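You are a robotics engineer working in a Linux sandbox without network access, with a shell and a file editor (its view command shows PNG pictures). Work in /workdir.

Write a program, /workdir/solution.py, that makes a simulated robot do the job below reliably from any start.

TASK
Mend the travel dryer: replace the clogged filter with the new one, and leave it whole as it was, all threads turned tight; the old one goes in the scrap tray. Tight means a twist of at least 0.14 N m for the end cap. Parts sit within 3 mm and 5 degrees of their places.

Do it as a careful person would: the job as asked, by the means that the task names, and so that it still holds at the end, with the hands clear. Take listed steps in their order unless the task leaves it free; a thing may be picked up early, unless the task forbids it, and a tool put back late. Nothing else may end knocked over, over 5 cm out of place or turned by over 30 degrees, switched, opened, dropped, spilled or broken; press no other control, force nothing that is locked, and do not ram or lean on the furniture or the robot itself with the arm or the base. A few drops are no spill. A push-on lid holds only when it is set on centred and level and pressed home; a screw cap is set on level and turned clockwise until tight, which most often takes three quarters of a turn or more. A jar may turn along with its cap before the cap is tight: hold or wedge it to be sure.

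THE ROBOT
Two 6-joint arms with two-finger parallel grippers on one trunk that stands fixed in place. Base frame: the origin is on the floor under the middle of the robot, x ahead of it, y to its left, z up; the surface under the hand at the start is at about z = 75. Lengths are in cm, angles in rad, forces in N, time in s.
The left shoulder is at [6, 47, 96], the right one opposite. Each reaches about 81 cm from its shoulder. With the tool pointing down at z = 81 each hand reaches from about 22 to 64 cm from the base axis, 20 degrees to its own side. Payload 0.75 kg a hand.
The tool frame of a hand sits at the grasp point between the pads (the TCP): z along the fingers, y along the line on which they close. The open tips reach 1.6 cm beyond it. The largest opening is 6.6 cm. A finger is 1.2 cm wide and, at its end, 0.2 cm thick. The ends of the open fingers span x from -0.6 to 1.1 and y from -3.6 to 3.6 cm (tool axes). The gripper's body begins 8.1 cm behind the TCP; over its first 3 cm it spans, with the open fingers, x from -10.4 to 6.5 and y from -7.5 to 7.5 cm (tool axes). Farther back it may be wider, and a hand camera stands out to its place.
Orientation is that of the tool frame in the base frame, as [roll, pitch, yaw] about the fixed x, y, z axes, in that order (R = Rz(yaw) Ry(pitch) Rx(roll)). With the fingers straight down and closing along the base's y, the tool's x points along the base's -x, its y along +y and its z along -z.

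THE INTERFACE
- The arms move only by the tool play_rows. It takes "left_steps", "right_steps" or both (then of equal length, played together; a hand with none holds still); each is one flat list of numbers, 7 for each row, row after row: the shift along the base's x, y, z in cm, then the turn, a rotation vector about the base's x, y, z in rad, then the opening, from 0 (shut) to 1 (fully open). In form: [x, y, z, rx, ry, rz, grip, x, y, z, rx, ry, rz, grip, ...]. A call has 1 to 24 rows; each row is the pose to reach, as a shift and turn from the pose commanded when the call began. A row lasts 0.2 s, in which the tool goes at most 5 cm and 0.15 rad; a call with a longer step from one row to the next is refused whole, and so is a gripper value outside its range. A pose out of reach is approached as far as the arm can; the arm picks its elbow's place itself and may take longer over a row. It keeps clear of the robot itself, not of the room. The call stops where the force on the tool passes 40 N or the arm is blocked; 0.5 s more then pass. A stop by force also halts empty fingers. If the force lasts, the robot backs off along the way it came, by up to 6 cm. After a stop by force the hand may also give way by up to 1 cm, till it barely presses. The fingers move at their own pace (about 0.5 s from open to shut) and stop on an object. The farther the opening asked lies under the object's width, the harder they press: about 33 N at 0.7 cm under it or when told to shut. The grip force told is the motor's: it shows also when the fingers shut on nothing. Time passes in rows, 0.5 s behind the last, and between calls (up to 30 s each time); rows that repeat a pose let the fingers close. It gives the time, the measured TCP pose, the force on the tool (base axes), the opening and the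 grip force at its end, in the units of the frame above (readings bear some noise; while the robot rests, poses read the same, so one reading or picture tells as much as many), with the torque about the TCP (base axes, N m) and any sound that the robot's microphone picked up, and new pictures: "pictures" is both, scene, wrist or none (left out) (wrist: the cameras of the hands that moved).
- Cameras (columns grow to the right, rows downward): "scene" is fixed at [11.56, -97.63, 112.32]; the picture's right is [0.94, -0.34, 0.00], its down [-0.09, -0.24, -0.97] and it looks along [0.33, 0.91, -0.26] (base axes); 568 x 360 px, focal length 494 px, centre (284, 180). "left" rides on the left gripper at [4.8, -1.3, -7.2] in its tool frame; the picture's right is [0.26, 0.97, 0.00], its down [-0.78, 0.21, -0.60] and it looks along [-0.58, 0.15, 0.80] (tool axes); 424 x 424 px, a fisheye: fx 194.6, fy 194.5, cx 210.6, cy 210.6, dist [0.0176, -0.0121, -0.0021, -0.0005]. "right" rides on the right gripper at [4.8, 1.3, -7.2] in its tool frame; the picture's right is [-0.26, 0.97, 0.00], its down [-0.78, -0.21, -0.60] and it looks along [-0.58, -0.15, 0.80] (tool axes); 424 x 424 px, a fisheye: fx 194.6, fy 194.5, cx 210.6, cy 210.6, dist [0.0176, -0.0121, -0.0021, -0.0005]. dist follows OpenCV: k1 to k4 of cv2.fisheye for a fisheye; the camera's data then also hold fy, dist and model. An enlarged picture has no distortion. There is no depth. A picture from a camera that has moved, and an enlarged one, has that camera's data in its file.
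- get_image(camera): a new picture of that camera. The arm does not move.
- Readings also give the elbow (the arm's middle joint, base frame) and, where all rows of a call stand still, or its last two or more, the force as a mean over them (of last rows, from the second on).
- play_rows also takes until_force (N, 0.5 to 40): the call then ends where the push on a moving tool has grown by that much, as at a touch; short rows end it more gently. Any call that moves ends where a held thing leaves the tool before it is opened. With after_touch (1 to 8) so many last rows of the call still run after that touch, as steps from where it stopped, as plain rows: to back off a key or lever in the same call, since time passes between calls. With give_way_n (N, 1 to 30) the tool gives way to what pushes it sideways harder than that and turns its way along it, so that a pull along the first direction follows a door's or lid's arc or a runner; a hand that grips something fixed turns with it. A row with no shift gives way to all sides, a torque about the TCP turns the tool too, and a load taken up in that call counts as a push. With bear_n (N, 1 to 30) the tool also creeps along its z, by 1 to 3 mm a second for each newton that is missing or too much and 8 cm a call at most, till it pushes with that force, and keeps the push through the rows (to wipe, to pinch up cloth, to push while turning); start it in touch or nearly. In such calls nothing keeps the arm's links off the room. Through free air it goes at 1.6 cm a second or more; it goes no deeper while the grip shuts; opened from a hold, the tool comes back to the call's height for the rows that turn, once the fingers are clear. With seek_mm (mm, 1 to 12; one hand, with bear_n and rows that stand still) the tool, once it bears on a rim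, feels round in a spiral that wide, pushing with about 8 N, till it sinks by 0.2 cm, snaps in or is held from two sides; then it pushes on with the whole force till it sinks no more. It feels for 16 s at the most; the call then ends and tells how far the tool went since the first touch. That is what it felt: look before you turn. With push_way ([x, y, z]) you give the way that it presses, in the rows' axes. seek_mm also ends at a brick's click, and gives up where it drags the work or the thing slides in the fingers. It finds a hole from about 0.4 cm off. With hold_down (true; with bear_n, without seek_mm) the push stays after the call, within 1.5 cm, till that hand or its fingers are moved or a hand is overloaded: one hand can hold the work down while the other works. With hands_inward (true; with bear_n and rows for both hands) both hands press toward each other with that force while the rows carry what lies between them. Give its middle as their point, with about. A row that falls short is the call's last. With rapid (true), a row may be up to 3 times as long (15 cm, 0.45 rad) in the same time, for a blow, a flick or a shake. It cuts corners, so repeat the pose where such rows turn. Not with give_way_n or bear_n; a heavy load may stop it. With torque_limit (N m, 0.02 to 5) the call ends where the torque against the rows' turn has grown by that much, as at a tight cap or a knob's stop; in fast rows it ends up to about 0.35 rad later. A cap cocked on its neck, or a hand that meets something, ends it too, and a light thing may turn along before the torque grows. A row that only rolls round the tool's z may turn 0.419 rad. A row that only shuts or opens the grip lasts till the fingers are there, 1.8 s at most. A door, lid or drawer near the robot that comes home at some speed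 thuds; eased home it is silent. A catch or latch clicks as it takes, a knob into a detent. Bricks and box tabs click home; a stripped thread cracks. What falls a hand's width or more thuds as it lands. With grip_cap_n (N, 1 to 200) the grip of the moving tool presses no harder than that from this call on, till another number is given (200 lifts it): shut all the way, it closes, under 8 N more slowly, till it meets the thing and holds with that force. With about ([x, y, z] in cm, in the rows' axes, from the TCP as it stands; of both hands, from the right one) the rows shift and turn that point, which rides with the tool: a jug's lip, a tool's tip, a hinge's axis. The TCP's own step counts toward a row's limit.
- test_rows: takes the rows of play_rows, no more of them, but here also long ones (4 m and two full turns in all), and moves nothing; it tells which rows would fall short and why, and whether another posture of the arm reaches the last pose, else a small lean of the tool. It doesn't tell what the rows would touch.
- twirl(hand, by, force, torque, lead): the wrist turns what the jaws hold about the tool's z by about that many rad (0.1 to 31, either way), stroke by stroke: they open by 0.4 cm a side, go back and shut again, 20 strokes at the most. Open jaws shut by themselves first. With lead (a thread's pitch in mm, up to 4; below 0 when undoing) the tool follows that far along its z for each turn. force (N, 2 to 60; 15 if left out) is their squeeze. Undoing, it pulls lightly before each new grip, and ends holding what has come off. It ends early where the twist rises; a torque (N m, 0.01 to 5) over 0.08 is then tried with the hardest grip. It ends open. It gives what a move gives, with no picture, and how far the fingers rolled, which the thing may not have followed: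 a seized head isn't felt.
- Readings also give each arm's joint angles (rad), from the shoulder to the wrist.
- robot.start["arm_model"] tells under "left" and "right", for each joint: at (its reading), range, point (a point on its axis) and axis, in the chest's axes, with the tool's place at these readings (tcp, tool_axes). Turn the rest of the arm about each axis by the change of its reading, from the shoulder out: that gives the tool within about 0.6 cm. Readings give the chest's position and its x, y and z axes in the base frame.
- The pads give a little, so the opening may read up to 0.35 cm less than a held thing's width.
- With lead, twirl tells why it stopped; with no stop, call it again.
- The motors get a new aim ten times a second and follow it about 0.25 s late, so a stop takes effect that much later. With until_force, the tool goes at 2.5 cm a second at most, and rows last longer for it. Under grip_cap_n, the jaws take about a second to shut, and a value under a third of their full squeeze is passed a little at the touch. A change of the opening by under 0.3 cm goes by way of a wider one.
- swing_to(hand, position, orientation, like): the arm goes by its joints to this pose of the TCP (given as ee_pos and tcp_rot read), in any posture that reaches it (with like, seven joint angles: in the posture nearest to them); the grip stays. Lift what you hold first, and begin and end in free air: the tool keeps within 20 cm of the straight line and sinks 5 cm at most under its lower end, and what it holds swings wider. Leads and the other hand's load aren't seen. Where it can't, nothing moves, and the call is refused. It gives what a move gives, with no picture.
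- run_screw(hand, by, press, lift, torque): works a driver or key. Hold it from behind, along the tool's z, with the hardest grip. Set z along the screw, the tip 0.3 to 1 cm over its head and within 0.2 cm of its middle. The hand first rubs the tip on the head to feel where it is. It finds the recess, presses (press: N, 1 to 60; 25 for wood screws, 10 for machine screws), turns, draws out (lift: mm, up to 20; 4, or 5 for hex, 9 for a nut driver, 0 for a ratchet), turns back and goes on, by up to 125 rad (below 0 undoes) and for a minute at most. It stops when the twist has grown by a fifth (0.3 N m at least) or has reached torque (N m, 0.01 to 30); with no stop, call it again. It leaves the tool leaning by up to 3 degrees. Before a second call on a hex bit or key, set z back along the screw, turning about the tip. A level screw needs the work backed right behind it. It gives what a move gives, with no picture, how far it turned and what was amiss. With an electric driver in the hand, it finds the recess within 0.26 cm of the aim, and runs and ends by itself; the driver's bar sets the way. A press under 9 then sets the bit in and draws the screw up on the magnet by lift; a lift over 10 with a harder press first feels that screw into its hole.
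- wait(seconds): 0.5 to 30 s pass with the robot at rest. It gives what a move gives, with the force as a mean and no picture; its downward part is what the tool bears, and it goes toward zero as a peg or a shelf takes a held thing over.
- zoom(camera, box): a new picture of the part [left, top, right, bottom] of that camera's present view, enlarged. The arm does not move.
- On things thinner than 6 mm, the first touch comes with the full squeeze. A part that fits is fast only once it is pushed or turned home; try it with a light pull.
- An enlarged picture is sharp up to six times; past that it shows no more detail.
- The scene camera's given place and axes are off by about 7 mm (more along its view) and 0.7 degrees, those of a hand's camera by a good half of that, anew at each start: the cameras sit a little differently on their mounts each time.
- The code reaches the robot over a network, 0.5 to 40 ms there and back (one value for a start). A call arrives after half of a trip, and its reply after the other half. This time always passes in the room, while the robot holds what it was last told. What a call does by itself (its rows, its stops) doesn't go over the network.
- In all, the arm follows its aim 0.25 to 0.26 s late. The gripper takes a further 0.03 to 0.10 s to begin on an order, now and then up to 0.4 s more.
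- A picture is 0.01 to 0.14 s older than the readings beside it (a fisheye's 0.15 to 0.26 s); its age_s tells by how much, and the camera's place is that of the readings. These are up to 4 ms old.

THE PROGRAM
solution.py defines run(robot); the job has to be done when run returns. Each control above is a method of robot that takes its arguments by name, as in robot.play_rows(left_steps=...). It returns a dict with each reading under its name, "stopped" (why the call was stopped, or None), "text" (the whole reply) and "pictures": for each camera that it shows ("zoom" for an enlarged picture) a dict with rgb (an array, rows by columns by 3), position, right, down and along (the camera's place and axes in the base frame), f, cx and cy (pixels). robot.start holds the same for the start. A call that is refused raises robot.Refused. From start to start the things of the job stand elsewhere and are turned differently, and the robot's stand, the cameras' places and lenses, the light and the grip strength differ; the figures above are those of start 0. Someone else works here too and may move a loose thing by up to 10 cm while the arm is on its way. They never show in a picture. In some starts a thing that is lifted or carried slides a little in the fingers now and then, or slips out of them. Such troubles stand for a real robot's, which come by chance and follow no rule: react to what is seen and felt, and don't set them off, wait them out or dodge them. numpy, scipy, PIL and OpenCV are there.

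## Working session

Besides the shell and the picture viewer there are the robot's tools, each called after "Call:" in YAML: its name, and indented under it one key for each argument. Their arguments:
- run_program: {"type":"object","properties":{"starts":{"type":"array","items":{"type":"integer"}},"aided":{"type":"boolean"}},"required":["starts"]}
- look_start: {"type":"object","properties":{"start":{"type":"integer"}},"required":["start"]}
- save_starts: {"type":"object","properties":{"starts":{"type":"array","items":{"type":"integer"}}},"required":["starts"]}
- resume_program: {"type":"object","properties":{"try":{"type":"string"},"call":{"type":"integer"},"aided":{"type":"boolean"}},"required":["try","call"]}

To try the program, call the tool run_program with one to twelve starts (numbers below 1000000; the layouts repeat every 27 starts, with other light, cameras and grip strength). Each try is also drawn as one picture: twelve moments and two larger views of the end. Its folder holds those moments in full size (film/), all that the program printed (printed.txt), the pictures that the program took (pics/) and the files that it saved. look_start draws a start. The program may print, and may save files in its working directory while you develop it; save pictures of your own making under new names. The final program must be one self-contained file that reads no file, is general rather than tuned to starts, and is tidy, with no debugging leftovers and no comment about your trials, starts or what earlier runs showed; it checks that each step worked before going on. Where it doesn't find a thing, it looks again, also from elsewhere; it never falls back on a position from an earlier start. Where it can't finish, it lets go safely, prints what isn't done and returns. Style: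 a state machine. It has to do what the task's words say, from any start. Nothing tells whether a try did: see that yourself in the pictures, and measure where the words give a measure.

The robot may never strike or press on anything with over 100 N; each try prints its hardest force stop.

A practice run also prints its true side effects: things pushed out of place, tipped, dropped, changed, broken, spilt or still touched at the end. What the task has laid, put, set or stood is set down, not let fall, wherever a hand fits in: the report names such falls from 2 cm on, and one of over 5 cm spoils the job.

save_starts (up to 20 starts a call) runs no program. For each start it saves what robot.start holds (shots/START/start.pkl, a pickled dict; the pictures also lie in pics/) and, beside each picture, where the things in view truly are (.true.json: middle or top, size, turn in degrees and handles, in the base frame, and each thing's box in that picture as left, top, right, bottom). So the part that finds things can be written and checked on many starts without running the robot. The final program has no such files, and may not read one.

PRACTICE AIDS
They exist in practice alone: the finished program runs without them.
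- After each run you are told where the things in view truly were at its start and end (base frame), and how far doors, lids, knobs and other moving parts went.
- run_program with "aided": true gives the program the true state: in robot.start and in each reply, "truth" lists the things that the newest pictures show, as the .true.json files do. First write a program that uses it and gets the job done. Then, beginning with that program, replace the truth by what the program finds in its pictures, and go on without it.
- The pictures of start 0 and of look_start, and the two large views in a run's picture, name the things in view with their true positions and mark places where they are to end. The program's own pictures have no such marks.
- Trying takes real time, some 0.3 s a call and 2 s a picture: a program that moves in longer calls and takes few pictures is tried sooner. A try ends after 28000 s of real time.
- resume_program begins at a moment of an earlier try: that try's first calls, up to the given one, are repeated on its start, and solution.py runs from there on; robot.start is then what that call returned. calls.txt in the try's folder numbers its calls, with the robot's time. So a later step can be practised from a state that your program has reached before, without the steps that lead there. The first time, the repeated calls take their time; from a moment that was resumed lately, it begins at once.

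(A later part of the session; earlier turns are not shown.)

```bash
cd /workdir; ls; wc -l src/*.py tools/*; cat src/a_geom.py src/b_arm.py
```

```text
__pycache__
pics
runs
shots
solution.py
src
start0
tools
    70 src/a_geom.py
   163 src/b_arm.py
    65 src/base0.py
   257 src/c_vision.py
   202 src/d_things.py
    91 src/dbg.py
    61 src/e_eye.py
    28 src/exp1.py
    25 src/exp10.py
     3 src/exp11.py
    23 src/exp2.py
    15 src/exp3.py
    10 src/exp4.py
    14 src/exp5.py
    32 src/exp6.py
    27 src/exp7.py
    18 src/exp8.py
    18 src/exp9.py
    51 src/expc.py
   142 src/f_hand.py
   152 src/g_bench.py
   188 src/h_moves.py
   115 src/i_job.py
     3 tools/b.sh
    33 tools/capfit0.py
    21 tools/dev.py
    59 tools/fitfinger.py
    20 tools/fits.py
    24 tools/kin.py
    13 tools/layouts.py
    23 tools/mont.py
     4 tools/pics.sh
    11 tools/refit.py
    27 tools/vis0.py
  2008 total
import copy
import math

import cv2
import numpy as np
from scipy.spatial.transform import Rotation

UP = np.array([0.0, 0.0, 1.0])
TOOL_DOWN = np.diag([-1.0, 1.0, -1.0])
LEVEL = np.eye(3)
FULL_OPENING = 6.62
TABLE = 75.0


class Trouble(Exception):
    """A step did not work and cannot be put right."""


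def turn(vector):
    return Rotation.from_rotvec(vector).as_matrix()


def turn_vector(matrix):
    return Rotation.from_matrix(matrix).as_rotvec()


def norm(vector):
    return float(np.linalg.norm(vector))


def unit(vectors):
    return vectors / (np.linalg.norm(vectors, axis=-1, keepdims=True) + 1e-12)


def swing(a, b):
    """Rotation vector of the shortest turn from direction a to direction b."""
    across = np.cross(unit(a), unit(b))
    return unit(across) * math.atan2(norm(across), float(unit(a) @ unit(b)))


def degrees_between(a, b):
    return math.degrees(norm(swing(a, b)))


def heading(angle):
    return np.array([math.cos(angle), math.sin(angle), 0.0])


def bearing(vector):
    return math.atan2(vector[1], vector[0])


def at_height(point, height):
    return np.array([point[0], point[1], height])


def apart(a, b):
    """Distance as seen from above."""
    return norm(np.subtract(a[:2], b[:2]))


def pointing(yaw, lean=0.0):
    """A tool that points down and leans out toward yaw, with its camera behind it."""
    return turn(UP * yaw) @ turn([0, -lean, 0]) @ TOOL_DOWN


def wrap(angle):
    return (angle + math.pi) % (2 * math.pi) - math.pi


class Link:
    """The connection to the robot, with its newest readings."""

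    def __init__(self, robot):
        self.robot = robot
        self.readings = dict(robot.start)

    def call(self, control, **arguments):
        try:
            reply = getattr(self.robot, control)(**arguments)
        except self.robot.Refused as refusal:
            raise Trouble(f"the robot refused a call: {refusal}") from refusal
        self.readings.update(reply)
        return reply


class Arm:
    """One arm. Its moves make up for the play that friction gives each joint, and its
    rotation is the read one times a correction that is learnt from upright things."""

    JOINTS = [0, 1, 3, 4, 5, 6]
    PLAY = np.array([3.5, 8.7, 5.2, 0.6, 0.0, 3.7]) * 1e-3
    HAND_LENGTH = 20.0
    WRIST_REACH = 58.0

    def __init__(self, link, side):
        self.link, self.side = link, side
        model = link.readings["arm_model"][side]
        chest = np.array(link.readings["chest position"])
        chest_axes = np.array(link.readings["chest axes"]).T
        self.zero = np.array(model["at"])[self.JOINTS]
        self.limits = np.array(model["range"])[self.JOINTS]
        self.points = chest + np.array(model["point"])[self.JOINTS] @ chest_axes.T
        self.axes = unit(np.array(model["axis"])[self.JOINTS] @ chest_axes.T)
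        self.tcp = chest + chest_axes @ model["tcp"]
        self.tool_axes = turn(turn_vector(chest_axes @ np.array(model["tool_axes"]).T))
        self.shoulder = self.points[1]
        self.correction = LEVEL
        self.grip = 1.0

    def reading(self, name):
        return np.array(self.link.readings[f"{self.side}_{name}"], float)

    @property
    def position(self):
        return self.reading("ee_pos")

    @property
    def rotation(self):
        return self.correction @ Rotation.from_euler("xyz", self.reading("tcp_rot")).as_matrix()

    @property
    def angles(self):
        return self.reading("joint angles")[self.JOINTS]

    @property
    def opening(self):
        return float(self.reading("gripper_width"))

    def forward(self, angles):
        """Position, rotation and Jacobian of the tool at these joint angles."""
        rotation, shift, axes, points = LEVEL, np.zeros(3), [], []
        for axis, point, joint in zip(self.axes, self.points, turn(self.axes * (angles - self.zero)[:, None])):
            axes.append(rotation @ axis)
            points.append(rotation @ point + shift)
            shift = shift + rotation @ (point - joint @ point)
            rotation = rotation @ joint
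        position = rotation @ self.tcp + shift
        jacobian = np.vstack([np.cross(axes, position - points).T, self.correction @ np.transpose(axes)])
        return position, self.correction @ rotation @ self.tool_axes, jacobian

    def inverse(self, position, rotation, angles, rounds=4):
        weight = np.array([0.03, 0.03, 0.03, 1, 1, 1])
        for _ in range(rounds):
            here, turned, jacobian = self.forward(angles)
            error = np.r_[position - here, turn_vector(rotation @ turned.T)] * weight
            jacobian = jacobian * weight[:, None]
            step = np.linalg.solve(jacobian.T @ jacobian + 1e-4 * np.eye(6), jacobian.T @ error)
            angles = angles + step / max(1.0, abs(step).max() / 0.4)
        return angles

    def posture(self, position, rotation, wrist=(0.0, 1.2)):
        """Joint angles for a pose, sought from these two wrist angles; None if out of reach."""
        if self.stretch(position, rotation) > self.WRIST_REACH + 1.0:
            return None
        swivel = bearing(position - self.shoulder) - bearing(self.tcp - self.shoulder)
        seed = np.array([self.zero[0] + swivel * self.axes[0, 2], 0.4, 1.6, *wrist, 0.0])
        turned = self.forward(seed)[1]
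        seed[5] = turn_vector(rotation @ turned.T) @ self.forward(seed)[2][3:, 5]
        angles = self.inverse(position, rotation, seed, 25)
        angles[[3, 5]] = wrap(angles[[3, 5]])
        allowed = (angles > self.limits[:, 0] + 0.08).all() and (angles < self.limits[:, 1] - 0.08).all()
        return angles if allowed and norm(self.forward(angles)[0] - position) < 0.2 else None

    def stretch(self, position, rotation):
        return norm(position - self.HAND_LENGTH * rotation[:, 2] - self.shoulder)

    def eased(self, position, rotation):
        """The rotation, leaning outward as far as the arm needs to reach the position."""
        step = turn(0.04 * unit(np.cross(position - self.shoulder, UP)))
        for _ in range(20):
            if self.stretch(position, rotation) > self.WRIST_REACH:
                rotation = step @ rotation
        return rotation

    def play(self, rows, **options):
        flat = [float(value) for row in rows for value in (*row[:3], *(row[3:] @ self.correction), self.grip)]
        return self.link.call("play_rows", **{self.side + "_steps": flat}, **options)

    def stand(self, count, **options):
        return self.play(np.zeros((count, 6)), **options)

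    def glide(self, position, rotation, pace=3.0, spin_pace=0.1, settle=3, **options):
        """One straight move; it ends with each joint in the middle of its play."""
        start, turned = self.position, self.rotation
        shift, spin = position - start, turn_vector(rotation @ turned.T)
        count = min(20, max(1, math.ceil(norm(shift) / pace), math.ceil(norm(spin) / spin_pace)))
        share = min(1.0, 3.8 * count / (norm(shift) + 1e-9), 1.1 * spin_pace * count / (norm(spin) + 1e-9))
        angles, slack, rows = self.inverse(start, turned, self.angles), np.zeros(6), []

        def row(part, lead):
            return np.r_[shift * part + lead[:3], turn_vector(turn(lead[3:]) @ turn(spin * part))]

        for part in np.arange(1, count + 1) * share / count:
            ahead = self.inverse(start + shift * part, turn(spin * part) @ turned, angles, 3)
            slack = np.clip(slack + (ahead - angles) * self.PLAY / 1e-3, -self.PLAY, self.PLAY)
            angles = ahead
            rows.append(row(part, self.forward(ahead)[2] @ slack))
        return self.play(rows + [rows[-1]] * settle + [row(share, np.zeros(6))], **options)

    def off(self, position, rotation):
        """How far the tool is from a pose, in cm; a degree counts as a millimetre."""
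        return max(norm(position - self.position), 0.1 * math.degrees(norm(turn_vector(rotation @ self.rotation.T))))

    def move(self, position, rotation=None, within=0.5, pace=3.0, tries=4):
        """Moves straight to a pose through free air."""
        rotation = self.rotation if rotation is None else rotation
        for _ in range(tries):
            if self.off(position, rotation) < within:
                break
            if self.glide(position, rotation, pace, settle=3 if within < 1 else 1)["stopped"]:
                break
        if self.off(position, rotation) > within + 1.2:
            raise Trouble(f"the {self.side} hand did not get to {np.round(position)}")

    def roll_to(self, angle):
        """Rolls the tool about its own axis till the last joint stands at this angle."""
        axis, way = self.forward(self.angles)[2][3:, 5], angle - self.angles[5]
        count = math.ceil(abs(way) / 0.38)
        if count:
            self.play([np.r_[0, 0, 0, axis * way * part / count] for part in range(1, count + 1)])

    def swing_to(self, position, rotation, angles):
        """Goes to a pose by the joints, into the posture that these angles give."""
        orientation = Rotation.from_matrix(self.correction.T @ rotation).as_euler("xyz")
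        self.link.call("swing_to", hand=self.side, position=position.tolist(), orientation=orientation.tolist(),
                       like=np.insert(angles, 2, 0.0).tolist())

    def set_opening(self, opening, **options):
        self.grip = float(np.clip(opening / FULL_OPENING, 0, 1))
        return self.stand(3, **options)
```

```bash
cd /workdir; cat src/c_vision.py src/d_things.py
```

```text
class Picture:
    """A picture with its lens and the camera's place and axes in a chosen frame."""

    def __init__(self, data, place=None, axes=None):
        self.data = data
        self.place = np.array(data["position"]) if place is None else place
        self.axes = np.column_stack([data["right"], data["down"], data["along"]]) if axes is None else axes
        self.rgb = np.asarray(data["rgb"], np.float32)
        self.grey = cv2.GaussianBlur(self.rgb.mean(2), (0, 0), 0.8)
        self.focal = np.array([data["f"], data.get("fy", data["f"])])
        self.middle = np.array([data["cx"], data["cy"]]) - 0.5
        self.fisheye = data.get("model") == "fisheye"

    def tinted(self, colour):
        """The same view, bright where it is teal or red and dark elsewhere."""
        red, green, blue = np.moveaxis(cv2.GaussianBlur(self.rgb, (0, 0), 0.8), 2, 0)
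        cool = np.maximum(green, blue)
        tint = (np.minimum(green, blue) - red) / (cool + 8) if colour == "teal" else (red - cool) / (red + 8)
        picture = copy.copy(self)
        picture.grey = (40 + 200 * np.clip(tint, 0, 1)).astype(np.float32)
        return picture

    def bend(self, angle):
        return angle * np.polyval([*self.data["dist"][::-1], 1.0], angle * angle)

    def project(self, points):
        local = (points - self.place) @ self.axes
        if self.fisheye:
            radial = np.hypot(local[..., 0], local[..., 1]) + 1e-9
            scale = self.bend(np.minimum(np.arctan2(radial, local[..., 2]), 1.5)) / radial
        else:
            scale = 1 / np.maximum(local[..., 2], 1e-3)
        return local[..., :2] * scale[..., None] * self.focal + self.middle

    def rays(self, pixels):
        flat = (np.asarray(pixels, float) - self.middle) / self.focal
        if self.fisheye:
            radial = np.linalg.norm(flat, axis=-1, keepdims=True) + 1e-9
            table = np.linspace(0, 1.4, 300)
            flat = flat / radial * np.tan(np.interp(radial, self.bend(table), table))
        return unit(np.concatenate([flat, np.ones_like(flat[..., :1])], -1)) @ self.axes.T

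    def on_level(self, pixels, height):
        rays = self.rays(pixels)
        return self.place + rays * (height - self.place[2]) / np.minimum(rays[..., 2:], -0.02)

    def shows(self, pixels, margin=3):
        size = np.array(self.grey.shape[::-1])
        inside = ((pixels >= margin) & (pixels < size - 1 - margin)).all(-1)
        if self.fisheye:
            inside &= np.linalg.norm(pixels - self.middle, axis=-1) < size[0] / 2 - margin
        return inside

    def sample(self, pixels, layer=None):
        layer = self.grey if layer is None else layer
        grid = np.ascontiguousarray(pixels, np.float32).reshape(-1, pixels.shape[-2], 2)
        values = cv2.remap(layer, grid, None, cv2.INTER_LINEAR, borderMode=cv2.BORDER_REPLICATE)
        return values.reshape(pixels.shape[:-1] + layer.shape[2:])


class Edges:
    """Points on a thing's edges: their direction, their outer side, and whether that side
    is brighter (+1), darker (-1) or either (0)."""

    def __init__(self, points, along, outward, sign, group=0):
        self.points, self.along, self.outward = np.broadcast_arrays(points, along, outward)
        self.sign = np.broadcast_to(sign, len(self.points))
        self.group = np.broadcast_to(group, len(self.points))

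    def fields(self):
        return self.points, self.along, self.outward, self.sign, self.group

    @staticmethod
    def joined(parts):
        return Edges(*(np.concatenate(field) for field in zip(*(part.fields() for part in parts))))

    def only(self, keep):
        return Edges(*(field[keep] for field in self.fields()))

    def placed(self, position, rotation):
        return Edges(position + self.points @ rotation.T, self.along @ rotation.T,
                     self.outward @ rotation.T, self.sign, self.group)

    def seen_in(self, picture):
        """Their pixels, and there the unit normals that point to the outer side."""
        pixels = picture.project(self.points)
        along = unit(picture.project(self.points + 0.01 * self.along) - pixels)
        normals = np.column_stack([along[:, 1], -along[:, 0]])
        outward = picture.project(self.points + 0.01 * self.outward) - pixels
        return pixels, normals * np.where((normals * outward).sum(1) < 0, -1, 1)[:, None]


def contrast(outer, inner, sign):
    step = (outer - inner) / (outer + inner + 30.0)
    return np.where(sign == 0, np.abs(step), step * sign)


def best_shifts(picture, edges, shifts, spacing, count):
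    """A few distinct shifts, out of many, that lay the edges best on those in the picture."""
    edges = edges.only(slice(None, None, max(1, len(edges.sign) // 130)))
    pixels, normals = edges.seen_in(picture)
    width = max(1.0, spacing * picture.focal[0] / norm(edges.points.mean(0) - picture.place))
    layer = cv2.GaussianBlur(picture.grey, (0, 0), 0.45 * width)
    scores = []
    for batch in np.array_split(shifts, 1 + len(shifts) // 2000):
        moved = picture.project(edges.points + batch[:, None])
        steps = contrast(picture.sample(moved + 0.8 * width * normals, layer),
                         picture.sample(moved - 0.8 * width * normals, layer), edges.sign)
        scores.append((np.tanh(steps / 0.12) * picture.shows(moved)).mean(1))
    scores, sight = np.concatenate(scores), unit(edges.points.mean(0) - picture.place)
    for _ in range(count):
        best = shifts[scores.argmax()]
        yield best
        way = shifts - best
        scores[np.linalg.norm(way - 0.8 * np.outer(way @ sight, sight), axis=1) < 1.2 * spacing] = -1


def find_steps(picture, pixels, normals, sign, reach):
    """Along each normal: the distance to the clearest edge within reach, and its contrast."""
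    span = np.arange(-reach - 1.5, reach + 1.51, 0.5)
    profile = picture.sample(pixels[:, None] + span[:, None] * normals[:, None])
    slope = profile[:, 4:] - profile[:, :-4]
    slope = np.where(sign[:, None] == 0, np.abs(slope), slope * sign[:, None])
    span, rows = span[2:-2], np.arange(len(pixels))
    peak = (slope[:, 1:-1] >= slope[:, :-2]) & (slope[:, 1:-1] > slope[:, 2:])
    merit = np.where(peak, slope[:, 1:-1] * (1 - 0.5 * (span[1:-1] / reach) ** 2), 0)
    best = merit.argmax(1) + 1
    before, top, after = (slope[rows, best + k] for k in (-1, 0, 1))
    offset = span[best] + 0.25 * np.clip((before - after) / np.minimum(before - 2 * top + after, -1e-6), -2, 2)
    strength = np.where(merit.max(1) > 0, top / (2 * profile[rows, best + 2] + 30.0), 0)
    return offset, strength * picture.shows(pixels)


class Fit:
    """A pose fitted to a picture's edges, with the share of them that agree."""

    def __init__(self, position, rotation, share=0.0, shares=None, merit=0.0):
        self.position, self.rotation, self.share, self.shares, self.merit = position, rotation, share, shares, merit

    @property
    def axis(self):
        return self.rotation[:, 2]


def fit_edges(picture, edges_at, start, turned, shift, reach, trust):
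    """Refines a pose, beginning at a shift from it. edges_at(position, rotation) gives the edges in
    sight; trust is how far the pose may be off: three lengths and three angles about its own axes."""
    position, rotation = start + shift, turned
    scale = picture.focal[0] / norm(position - picture.place)
    prior = 1 / np.asarray(trust, float) ** 2
    for shrink in (1, 0.8, 0.6, 0.4, 0.3, 0, 0):
        span = max(2.0, round(reach * scale * shrink))
        edges = edges_at(position, rotation)
        if len(edges.sign) < 12:
            return Fit(position, rotation)
        pixels, normals = edges.seen_in(picture)
        offset, strength = find_steps(picture, pixels, normals, edges.sign, span)
        arms = edges.points - position
        motions = [*turned.T[:, None], *(np.cross(axis, arms) for axis in turned.T)]
        jacobian = np.column_stack([((picture.project(edges.points + 1e-3 * motion) - pixels) * normals).sum(1)
                                    for motion in motions]) / 1e-3
        drift = np.r_[(position - start) @ turned, turn_vector(rotation @ turned.T) @ turned]
        step = np.zeros(6)
        for softness in (0.6, 0.3, 0.2, 0.2):
            miss = offset - jacobian @ step
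            weight = np.clip(strength / 0.06, 0, 1) ** 2 / (1 + (miss / (softness * span)) ** 2) ** 2 / 0.5 ** 2
            hessian = jacobian.T @ (jacobian * weight[:, None]) + np.diag(prior)
            step = np.linalg.solve(hessian, jacobian.T @ (weight * offset) - prior * drift)
        position, rotation = position + turned @ step[:3], turn(turned @ step[3:]) @ rotation
    miss = offset - jacobian @ step
    agree = (np.abs(miss) < 0.9) & (strength > 0.015)
    shares = {int(group): float(agree[edges.group == group].mean()) for group in np.unique(edges.group)}
    merit = np.mean(np.tanh(strength / 0.06) / (1 + (miss / 0.7) ** 2))
    return Fit(position, rotation, float(agree.mean()), shares, float(merit))


def shift_grid(picture, position, across, deep, spacing):
    """Shifts that fill a cylinder about the line of sight."""
    sight = turn(swing(UP, position - picture.place))
    ticks = np.arange(-math.ceil(across / spacing), math.ceil(across / spacing) + 1) * spacing
    depths = np.arange(-math.ceil(deep / spacing / 3), math.ceil(deep / spacing / 3) + 1) * spacing * 3
    grid = np.stack(np.meshgrid(ticks, ticks, depths), -1).reshape(-1, 3)
    return grid[np.hypot(grid[:, 0], grid[:, 1]) <= across + spacing / 2] @ sight.T


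def rim(radius, depth, sign, group=0, count=72):
    """A circle about a round part's axis, so far under its top."""
    angles = (np.arange(count) + 0.37) * 2 * math.pi / count
    outward = np.column_stack([np.cos(angles), np.sin(angles), np.zeros(count)])
    return Edges(radius * outward - depth * UP, np.cross(UP, outward), outward, sign, group)


def hull_seen(picture, corners):
    """A frame that looks at a convex body, and the corners on its outline in their order."""
    sight = turn(swing(UP, corners.mean(0) - picture.place))
    local = (corners - picture.place) @ sight
    flat = (local[:, :2] / np.maximum(local[:, 2:], 0.2)).astype(np.float32)
    order = cv2.convexHull(flat, returnPoints=False)[:, 0]
    return sight, corners[order], flat[order]


def outline(picture, corners, sign, group=0, count=90):
    """Edges spread evenly along the outline of the convex body with these corners."""
    _, first, flat = hull_seen(picture, corners)
    sides = np.roll(first, -1, 0) - first
    ends = np.r_[0, np.cumsum(np.linalg.norm(np.roll(flat, -1, 0) - flat, axis=1))]
    way = np.interp((np.arange(count) + 0.5) / count * ends[-1], ends, np.arange(len(ends)))
    side = way.astype(int)
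    points = first[side] + sides[side] * (way - side)[:, None]
    return Edges(points, unit(sides[side]), unit(points - corners.mean(0)), sign, group)


def overlaps(picture, points, corners, margin=0.004):
    """Which points appear within the outline of the convex body with these corners."""
    sight, _, flat = hull_seen(picture, corners)
    local = (points - picture.place) @ sight
    sides = unit(np.roll(flat, -1, 0) - flat)
    to = (local[:, :2] / np.maximum(local[:, 2:], 1e-3))[:, None] - flat
    return (sides[:, 0] * to[..., 1] - sides[:, 1] * to[..., 0] > -margin).all(1)


def turned_shape(profile, count=60):
    """Corners of a round body with these radii at these depths under its top."""
    return np.vstack([rim(radius, depth, 0, count=count).points for radius, depth in profile])


def level_grid(middle, extent, per_cm):
    ticks = np.arange(-round(extent * per_cm), round(extent * per_cm) + 1) / per_cm
    return np.stack(np.meshgrid(ticks + middle[0], ticks + middle[1], [middle[2]]), -1)[:, :, 0]


def find_circles(picture, middle, extent, radius, count=4):
    """Middles of the clearest level circles of this radius near a point, with their clearness."""
    per_cm = min(12.0, 0.8 * picture.focal[0] / (picture.place[2] - middle[2]))
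    grid = level_grid(middle, extent + radius + 0.5, per_cm)
    pixels = picture.project(grid)
    blur = max(0.1, 0.4 * picture.focal[0] / norm(middle - picture.place) / per_cm)
    flat = np.log(picture.sample(pixels, cv2.GaussianBlur(picture.grey, (0, 0), blur)) + 15)
    slope = (cv2.Sobel(flat, -1, 1, 0) + 1j * cv2.Sobel(flat, -1, 0, 1)) * picture.shows(pixels) / 8
    grain = slope ** 2 / (np.abs(slope) ** 2 + 0.012 ** 2)
    ticks = np.arange(-int(1.2 * radius * per_cm) - 2, int(1.2 * radius * per_cm) + 3)
    spokes = ticks[None, :] + 1j * ticks[:, None] + 1e-6
    scores = []
    for size in (0.94, 1.0, 1.06):
        ring = np.exp(-0.5 * ((np.abs(spokes) - size * radius * per_cm) / 0.7) ** 2)
        kernel = ring / ring.sum() * (spokes / np.abs(spokes)) ** 2
        scores.append(sum(cv2.filter2D(np.float32(part(grain)), -1, np.float32(part(kernel)),
                                       borderType=cv2.BORDER_CONSTANT) for part in (np.real, np.imag)))
    score = np.max(scores, 0) * (np.linalg.norm(grid - middle, axis=-1) <= extent)
    found = []
    for _ in range(count):
        best = np.unravel_index(score.argmax(), score.shape)
        found.append((grid[best], float(score[best])))
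        score[np.linalg.norm(grid - grid[best], axis=-1) < 0.6 * radius] = -1
    return found


def facing(picture, edges, least):
    """The edges whose outer side is turned toward the camera."""
    return edges.only((unit(picture.place - edges.points) * edges.outward).sum(1) > least)


def uncovered(picture, edges, *bodies):
    for corners in bodies:
        edges = edges.only(~overlaps(picture, edges.points, corners))
    return edges


class Thing:
    """Something to be seen. Its corners and edges are given about its own origin and axes.
    It counts as seen where the share `sure` of its edges is found."""

    sure = 0.5
    colour = None
    corners = None

    def corners_at(self, position, rotation=LEVEL):
        return position + self.corners @ rotation.T

    def edges(self, picture, position, rotation):
        raise NotImplementedError


class Part(Thing):
    """A round part, with its origin in the middle of its top.

    seat: how far its top lies over the dryer's neck when it is in place.
    entry: how far its foot is over the neck where its close fit begins.
    bite: how far the fingertips reach down its side.  squeeze: the grip's force on it.
    aim: how well the fingers must be centred on it.  circle: the radius of its clearest rim.
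    """

    aim, entry = 0.2, 0.0

    def __init__(self, name, radius, height, chamfer, seat, bite, squeeze):
        self.name, self.radius, self.circle, self.height = name, radius, radius - chamfer / 2, height
        self.seat, self.bite, self.squeeze = seat, bite, squeeze
        self.corners = turned_shape([(radius - chamfer, 0), (radius, chamfer), (radius, height)])


class Filter(Part):
    """A pleated drum between two discs; the foot of one that stands in the neck is hidden."""

    TOP = turned_shape([(1.98, 0), (2.1, 0.12), (2.1, 0.4)])

    def __init__(self, name, steps=(0.12, 2.6, 2.88)):
        super().__init__(name, 2.1, 3.0, 0.12, seat=1.6, bite=1.25, squeeze=24)
        self.steps = Edges.joined([rim(2.1, depth, 0, 2 + group, 96) for group, depth in enumerate(steps)])

    def edges(self, picture, position, rotation):
        return Edges.joined([outline(picture, position + self.TOP @ rotation.T, 0),
                             facing(picture, rim(1.98, 0, 0, 1).placed(position, rotation), -0.3),
                             facing(picture, self.steps.placed(position, rotation), 0.05)])


class Cage(Part):
    entry = 1.6

    def __init__(self):
        super().__init__("mesh cage", 2.4, 1.9, 0.1, seat=1.9, bite=1.45, squeeze=24)

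    def edges(self, picture, position, rotation):
        return Edges.joined([outline(picture, self.corners_at(position, rotation), 0),
                             facing(picture, rim(2.3, 0, 0, 1).placed(position, rotation), -0.3),
                             facing(picture, rim(2.4, 0.11, 0, 2).placed(position, rotation), 0.05)])


class Cap(Part):
    aim = 0.13
    SLOTS = Edges.joined([rim(radius + side * 0.105, 0, side, count=60)
                          for radius in (0.814, 1.267, 1.72, 2.174) for side in (-1, 1)])

    def __init__(self):
        super().__init__("end cap", 2.95, 3.4, 0.25, seat=2.4, bite=2.4, squeeze=200)

    def edges(self, picture, position, rotation):
        return self.SLOTS.placed(position, rotation)


class Bore(Thing):
    """The mouth of the empty neck."""

    name, circle, seat = "empty neck", 2.17, 0.0
    corners = turned_shape([(3.0, 0)])

    def edges(self, picture, position, rotation):
        return rim(self.circle, 0, 1).placed(position, rotation)


class Collar(Thing):
    """The line under the neck at which the teal body begins."""

    name, colour = "dryer's neck", "teal"
    corners = turned_shape([(3.2, 0), (3.2, 4)], 24)

    def __init__(self, count):
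        self.count = count

    def edges(self, picture, position, rotation):
        arc = facing(picture, rim(3.03, 1.4, 1, 2, self.count).placed(position, rotation), 0.03)
        return Edges(arc.points, arc.along, -rotation[:, 2], arc.sign, arc.group)


def handle_shape(depth):
    angles = np.linspace(0, 2 * math.pi, 32, endpoint=False)
    section = np.column_stack([np.cos(angles), np.sin(angles)])
    section /= (np.abs(section) ** 2.6).sum(1, keepdims=True) ** (1 / 2.6)
    return np.vstack([np.column_stack([np.full(32, out), section * size - [0, depth]])
                      for out, size in ((2.6, [1.46, 1.9]), (13.1, [1.53, 1.86]), (13.6, [1.03, 1.36]))])


class Dryer(Thing):
    """The teal body, with its origin on top of the neck and its x along the handle."""

    name, colour, height = "dryer", "teal", 16.8
    HANDLE_DEPTH = 4.75
    HANDLE = handle_shape(HANDLE_DEPTH)
    BARREL = turned_shape([(2.97, 1.45), (3.1, 3.0), (3.1, 6.5), (2.8, 9.0), (2.5, 11.8)], 40)
    TOP = turned_shape([(2.95, -2.4), (3.0, 1.45)], 24)
    corners = np.vstack([HANDLE, BARREL])

    def edges(self, picture, position, rotation):
        handle, barrel, top = (position + body @ rotation.T for body in (self.HANDLE, self.BARREL, self.TOP))
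        return Edges.joined([uncovered(picture, outline(picture, handle, -1, 0, 70), barrel, top),
                             uncovered(picture, outline(picture, barrel, -1, 1, 70), handle, top),
                             uncovered(picture, Collar(40).edges(picture, position, rotation), handle)])

    def guesses(self, picture, count=3):
        """The upright poses that lay its body best on what is teal in the picture."""
        teal = cv2.GaussianBlur(np.float32(picture.tinted("teal").grey > 85), (0, 0), 1.5)
        places = level_grid([34, 5, TABLE + self.height], 32, 1.0).reshape(-1, 3)
        places = places[(places[:, 0] > 15) & (places[:, 0] < 52)]
        toward = unit((picture.place - places) * [1, 1, 0])

        def teal_at(*points):
            pixels = picture.project(np.stack(points, 1))
            return (picture.sample(pixels, teal) * picture.shows(pixels)).sum(1)

        barrel = teal_at(*(places + 2.2 * toward - depth * UP for depth in (3, 6, 9))) - 2 * teal_at(places)
        places, barrel = places[barrel > -0.5], barrel[barrel > -0.5]
        yaws = np.radians(np.arange(0, 360, 8))
        inside = np.array([[out, 0, -self.HANDLE_DEPTH] for out in (4.3, 8.5, 10, 11.5, 12.7)])
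        outside = np.array([[out, side, -self.HANDLE_DEPTH]
                            for out, side in ((9, 3.2), (9, -3.2), (12, 3.2), (12, -3.2), (15.5, 0))])
        scores = np.column_stack([barrel + teal_at(*(places + point for point in inside @ turn(UP * yaw).T))
                                  - teal_at(*(places + point for point in outside @ turn(UP * yaw).T)) for yaw in yaws])
        for _ in range(count):
            place, yaw = np.unravel_index(scores.argmax(), scores.shape)
            if scores[place, yaw] > 3.5:
                yield places[place], turn(UP * yaws[yaw])
            scores[np.linalg.norm(places - places[place], axis=1) < 2] = 0


class Tray(Thing):
    """The red tray, with its origin in the middle of its floor and its x along its length."""

    name, colour, height = "scrap tray", "red", 0.4
    corners = np.vstack([rim(1.2, depth, 0, count=24).points + [x * (5.3 - inset), y * (3.8 - inset), 0]
                         for x in (-1, 1) for y in (-1, 1) for depth, inset in ((-2.4, 0), (0.4, 0.4))])

    def edges(self, picture, position, rotation):
        return outline(picture, self.corners_at(position, rotation), -1)

    def guesses(self, picture):
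        """The poses of red patches of its size."""
        grid = level_grid([35, -18, TABLE + 1.8], 32, 4)
        pixels = picture.project(grid)
        red = (picture.sample(pixels, picture.tinted("red").grey) > 110) & picture.shows(pixels) & (grid[..., 0] < 62)
        count, labels = cv2.connectedComponents(np.uint8(red))
        for label in range(1, count):
            middle, (length, width), angle = cv2.minAreaRect(np.float32(grid[labels == label][:, :2]))
            if 70 < length * width < 260:
                yield at_height(middle, TABLE + self.height), turn(UP * math.radians(angle + 90 * (width > length)))


CAP, CAGE, OLD_FILTER, NEW_FILTER = Cap(), Cage(), Filter("clogged filter"), Filter("new filter")
SEATED_FILTER = Filter("filter in the neck", steps=(0.12,))
BORE, COLLAR, DRYER, TRAY = Bore(), Collar(180), Dryer(), Tray()


def measure(picture, thing, position, rotation, across, trust, covers=(), deep=None):
    """Fits a thing that lies within `across` of a pose, and within `deep` along the line of
    sight; `covers` are bodies that may hide it."""
    picture = picture.tinted(thing.colour) if thing.colour else picture

    def edges_at(position, rotation):
        edges = uncovered(picture, thing.edges(picture, position, rotation), *covers)
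        return edges.only(picture.shows(picture.project(edges.points)))

    spacing = max(0.1, across / 9)
    edges = edges_at(position, rotation)
    if len(edges.sign) < 12:
        return Fit(position, rotation)
    shifts = shift_grid(picture, position, across, across if deep is None else deep, spacing)
    fits = [fit_edges(picture, edges_at, position, rotation, shift, 1.5 * spacing, trust)
            for shift in best_shifts(picture, edges, shifts, spacing, 5)]
    return max(fits, key=lambda fit: fit.merit)
```

```bash
cd /workdir; cat src/e_eye.py src/f_hand.py
```

```text
def finger_edges(opening):
    """The straight edges of both fingers' outlines, in the tool frame."""
    lines = (([-2.347, 0.576, -4.0], [-0.273, 0.002, 1.779], 16, [0, -1, 0]),
             ([-0.19, 0.002, 1.782], [0.42, 0.005, 1.806], 6, [0, -1, 0]),
             ([0.784, 0.366, 1.4], [1.312, 1.481, -1.2], 14, [0, 1, 1]))
    parts = []
    for side in (1, -1):
        for first, last, count, outward in lines:
            first, last, mirror = np.array(first), np.array(last), np.array([1, side, 1])
            points = first + (last - first) * np.linspace(0.05, 0.95, count)[:, None] + [0, opening / 2, 0]
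            parts.append(Edges(points * mirror, unit(last - first) * mirror, outward * mirror, 1, len(parts)))
    return Edges.joined(parts)


def finger_shapes(opening):
    """Corners of both fingers, in the tool frame."""
    sections = ((1.8, -0.3, 0.45, 0.0, 0.25), (1.4, -0.45, 0.8, 0.0, 0.4), (-4.0, -2.4, 1.8, 0.0, 2.7))
    corners = np.array([[x, y + opening / 2, z] for z, *xs, inner, outer in sections for x in xs for y in (inner, outer)])
    return [corners, corners * [1, -1, 1]]


class Eye:
    """A hand's camera. Its pictures are placed in the base frame by the arm's readings."""

    def __init__(self, link, arm):
        self.link, self.arm = link, arm
        self.lens = Picture(link.robot.start["pictures"][arm.side])
        self.place = (self.lens.place - arm.position) @ arm.rotation
        self.axes = turn(turn_vector(arm.rotation.T @ self.lens.axes))

    def placed(self, data):
        rotation = self.arm.rotation
        return Picture(data, self.arm.position + rotation @ self.place, rotation @ self.axes)

    def look(self):
        return self.placed(self.link.call("get_image", camera=self.arm.side)["pictures"][self.arm.side])

    def look_at(self, points, margin=8):
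        """An enlarged picture that holds these points."""
        pixels = self.placed(self.lens.data).project(np.asarray(points))
        low, high = pixels.min(0), pixels.max(0)
        half = min(140, max(36, (high - low).max() / 2 + margin))
        middle = np.clip((low + high) / 2, half, np.array(self.lens.grey.shape[::-1]) - half)
        box = [int(value) for value in (*(middle - half), *(middle + half))]
        return self.placed(self.link.call("zoom", camera=self.arm.side, box=box)["pictures"]["zoom"])

    def calibrate(self):
        """Corrects the camera's place on the hand by where the fingers appear."""
        position, rotation = self.arm.position, self.arm.rotation
        fingers = finger_edges(self.arm.opening)
        edges = fingers.placed(position, rotation)
        picture = self.look_at(edges.points, 22)
        shift, = best_shifts(picture, edges, shift_grid(picture, position, 1.0, 1.8, 0.1), 0.1, 1)
        fit = fit_edges(picture, fingers.placed, position, rotation, shift, 0.15, [0.5] * 3 + [0.006] * 3)
        if fit.share < 0.8 or min(fit.shares.values()) < 0.4:
            return False
        self.place = (picture.place - fit.position) @ fit.rotation
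        self.axes = fit.rotation.T @ picture.axes
        return True


class Hand(Arm):
    """An arm with its camera and the part that it holds."""

    BALLS = np.array([[0, 3.6, 0.9, 0.8], [-0.3, 4.2, -1.8, 1.5], [-0.5, 4.8, -5.3, 2.2], [0, 5.3, -9.8, 2.3],
                      [0, 1.8, -9.8, 2.5], [-8.2, 0.8, -10.2, 2.2], [-4.5, 0, -11.5, 2.0], [4.8, 1.3, -8.2, 1.7],
                      [0, 0, -14.5, 3.0], [0, 0, -19.0, 3.5]])
    BALLS = np.vstack([BALLS, BALLS * [1, -1, 1, 1]])

    def __init__(self, link, side):
        super().__init__(link, side)
        self.eye = Eye(link, self)
        self.rest_position = np.array([30.0, math.copysign(32.0, self.shoulder[1]), 107.0])
        self.load, self.load_position, self.load_rotation = None, None, None

    def play(self, rows, **options):
        reply = super().play(rows, **options)
        if self.load and self.opening < 2 * self.load.radius - 1.0:
            part, self.load = self.load, None
            raise Trouble(f"the {part.name} slipped out of the {self.side} hand")
        return reply

    def balls(self, position, rotation):
        """Middles and radii of balls that fill the hand and its load at this pose."""
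        balls = self.BALLS
        if self.load:
            middle = self.load_position - self.load_rotation[:, 2] * self.load.height / 2
            balls = np.vstack([balls, [*middle, self.load.radius]])
        return position + balls[:, :3] @ rotation.T, balls[:, 3]

    def load_pose(self):
        return self.position + self.rotation @ self.load_position, self.rotation @ self.load_rotation

    def load_foot(self):
        top, rotation = self.load_pose()
        return top - self.load.height * rotation[:, 2]

    def covers(self):
        """The bodies that stand in the camera's way."""
        bodies = [self.position + corners @ self.rotation.T for corners in finger_shapes(self.opening)]
        return bodies + [self.load.corners_at(*self.load_pose())] if self.load else bodies

    def picture_of(self, corners, across):
        scale = self.eye.lens.focal[0] / norm(corners.mean(0) - self.eye.placed(self.eye.lens.data).place)
        return self.eye.look_at(corners, 4 + across * scale)

    def see(self, thing, position, rotation=LEVEL, across=0.6, tilt=0.04):
        """The pose of a round thing that is about where it is expected; None if it isn't."""
        picture = self.picture_of(thing.corners_at(position, rotation), across)
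        fit = measure(picture, thing, position, rotation, across, (1, 1, 1, tilt, tilt, 1e-4), self.covers())
        return fit if fit.share > thing.sure else None

    def see_dryer(self, neck, rotation, across, yaws):
        """The pose of the dryer near this one, sought from these turns; None if it isn't there."""
        picture, fits = self.picture_of(DRYER.corners_at(neck, rotation), across), []
        for turned in (turn(UP * yaw) @ rotation for yaw in yaws):
            fits.append(measure(picture, DRYER, neck + 5 * (rotation - turned)[:, 0], turned, across,
                                (1.5, 1.5, 1.5, 0.05, 0.05, 0.15), self.covers()))
        fit = max(fits, key=lambda fit: fit.merit)
        return fit if fit.share > DRYER.sure else None

    def find(self, thing, position, extent, picture=None):
        """The pose of an upright round thing within `extent` of a point; None if it isn't there."""
        picture = picture or self.picture_of(thing.corners_at(position), extent)
        for middle, clearness in find_circles(picture, position, extent, thing.circle, 3):
            if clearness > 0.25:
                fit = measure(picture, thing, middle, LEVEL, 0.3, (1, 1, 1, 0.08, 0.08, 1e-4), self.covers(), 1.8)
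                if fit.share > thing.sure and degrees_between(fit.axis, UP) < 12:
                    return fit
        return None

    def level_by(self, fit, gain=1.0):
        """Corrects the hand's rotation by a thing that is upright, and returns the thing's position."""
        change = turn(gain * swing(fit.axis, UP))
        self.correction = change @ self.correction
        return self.position + change @ (fit.position - self.position)

    def upright(self):
        """The nearest rotation with the fingers straight down."""
        return turn(swing(-self.rotation[:, 2], UP)) @ self.rotation

    @staticmethod
    def grip_position(part, top, rotation):
        """Where the TCP goes for the fingertips to reach down the part's sides by its bite."""
        down = -rotation[2, 2]
        along = 1.75 - (part.bite / 2 - 0.45 * math.sqrt(max(0.0, 1 - down ** 2))) / down
        return top - UP * part.bite / 2 - along * rotation[:, 2]

    def close_in(self, part, top, rotation):
        """Lowers the open fingers round a part, looking again at each step; returns its top."""
        for height in (part.bite + 0.9, 0.0):
            for _ in range(3):
                aim = self.grip_position(part, top, rotation) + height * UP
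                self.move(aim, rotation, 0.12, pace=0.5 if height == 0 else 1.5, tries=1)
                fit = self.see(part, top)
                if not fit:
                    raise Trouble(f"the {part.name} is not under the {self.side} hand")
                top = self.level_by(fit, 0.6 if height else 0.0)
                miss = self.grip_position(part, top, rotation) + height * UP - self.position
                if norm(miss[:2]) < part.aim + 0.03 * height and abs(miss[2]) < (0.7 if height else 0.2):
                    break
        return top

    def clasp(self, part, top):
        """Shuts the fingers on a part and notes how it lies in them."""
        self.set_opening(0, grip_cap_n=part.squeeze)
        if abs(self.opening - 2 * part.radius + 0.17) > 0.3:
            raise Trouble(f"the {self.side} hand did not get hold of the {part.name}")
        self.load = part
        self.load_position, self.load_rotation = (top - self.position) @ self.rotation * [1, 0, 1], self.rotation.T

    def check_load(self, picture=None, showing=None):
        """Looks how the part lies in the fingers now: it may have slid or tipped between them."""
        part, (position, rotation), fits = showing or self.load, self.load_pose(), []
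        picture = picture or self.picture_of(part.corners_at(position, rotation), 1.2)
        for tip, across in ((0, 0.5), (0, 1.4), (0.25, 1.2), (-0.25, 1.2)):
            fits.append(measure(picture, part, position, turn(tip * self.rotation[:, 1]) @ rotation, across,
                                (1, 1, 1, 0.15, 0.15, 1e-4), self.covers()[:2]))
            if fits[-1].share > 0.75:
                break
        fit = max(fits, key=lambda fit: fit.merit)
        if fit.share < part.sure:
            return False
        self.load_position = (fit.position - self.position) @ self.rotation
        self.load_rotation = self.rotation.T @ fit.rotation
        return True

    def pose_for_load(self, foot, rotation):
        """The tool's pose, near this rotation, at which its load stands upright on a point."""
        rotation = turn(swing(rotation @ self.load_rotation[:, 2], UP)) @ rotation
        return foot + self.load.height * UP - rotation @ self.load_position, rotation

    def bear_down(self, force, rows=10):
        return self.stand(rows, bear_n=force, push_way=[0, 0, -1])

    def let_go(self):
        """Opens the fingers and lifts them clear of what they held."""
        part, self.load = self.load, None
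        self.set_opening(2 * part.radius + 1.8)
        self.glide(self.position + (part.bite + 1.2) * UP, self.rotation, pace=0.8)
        self.grip = 1.0
```

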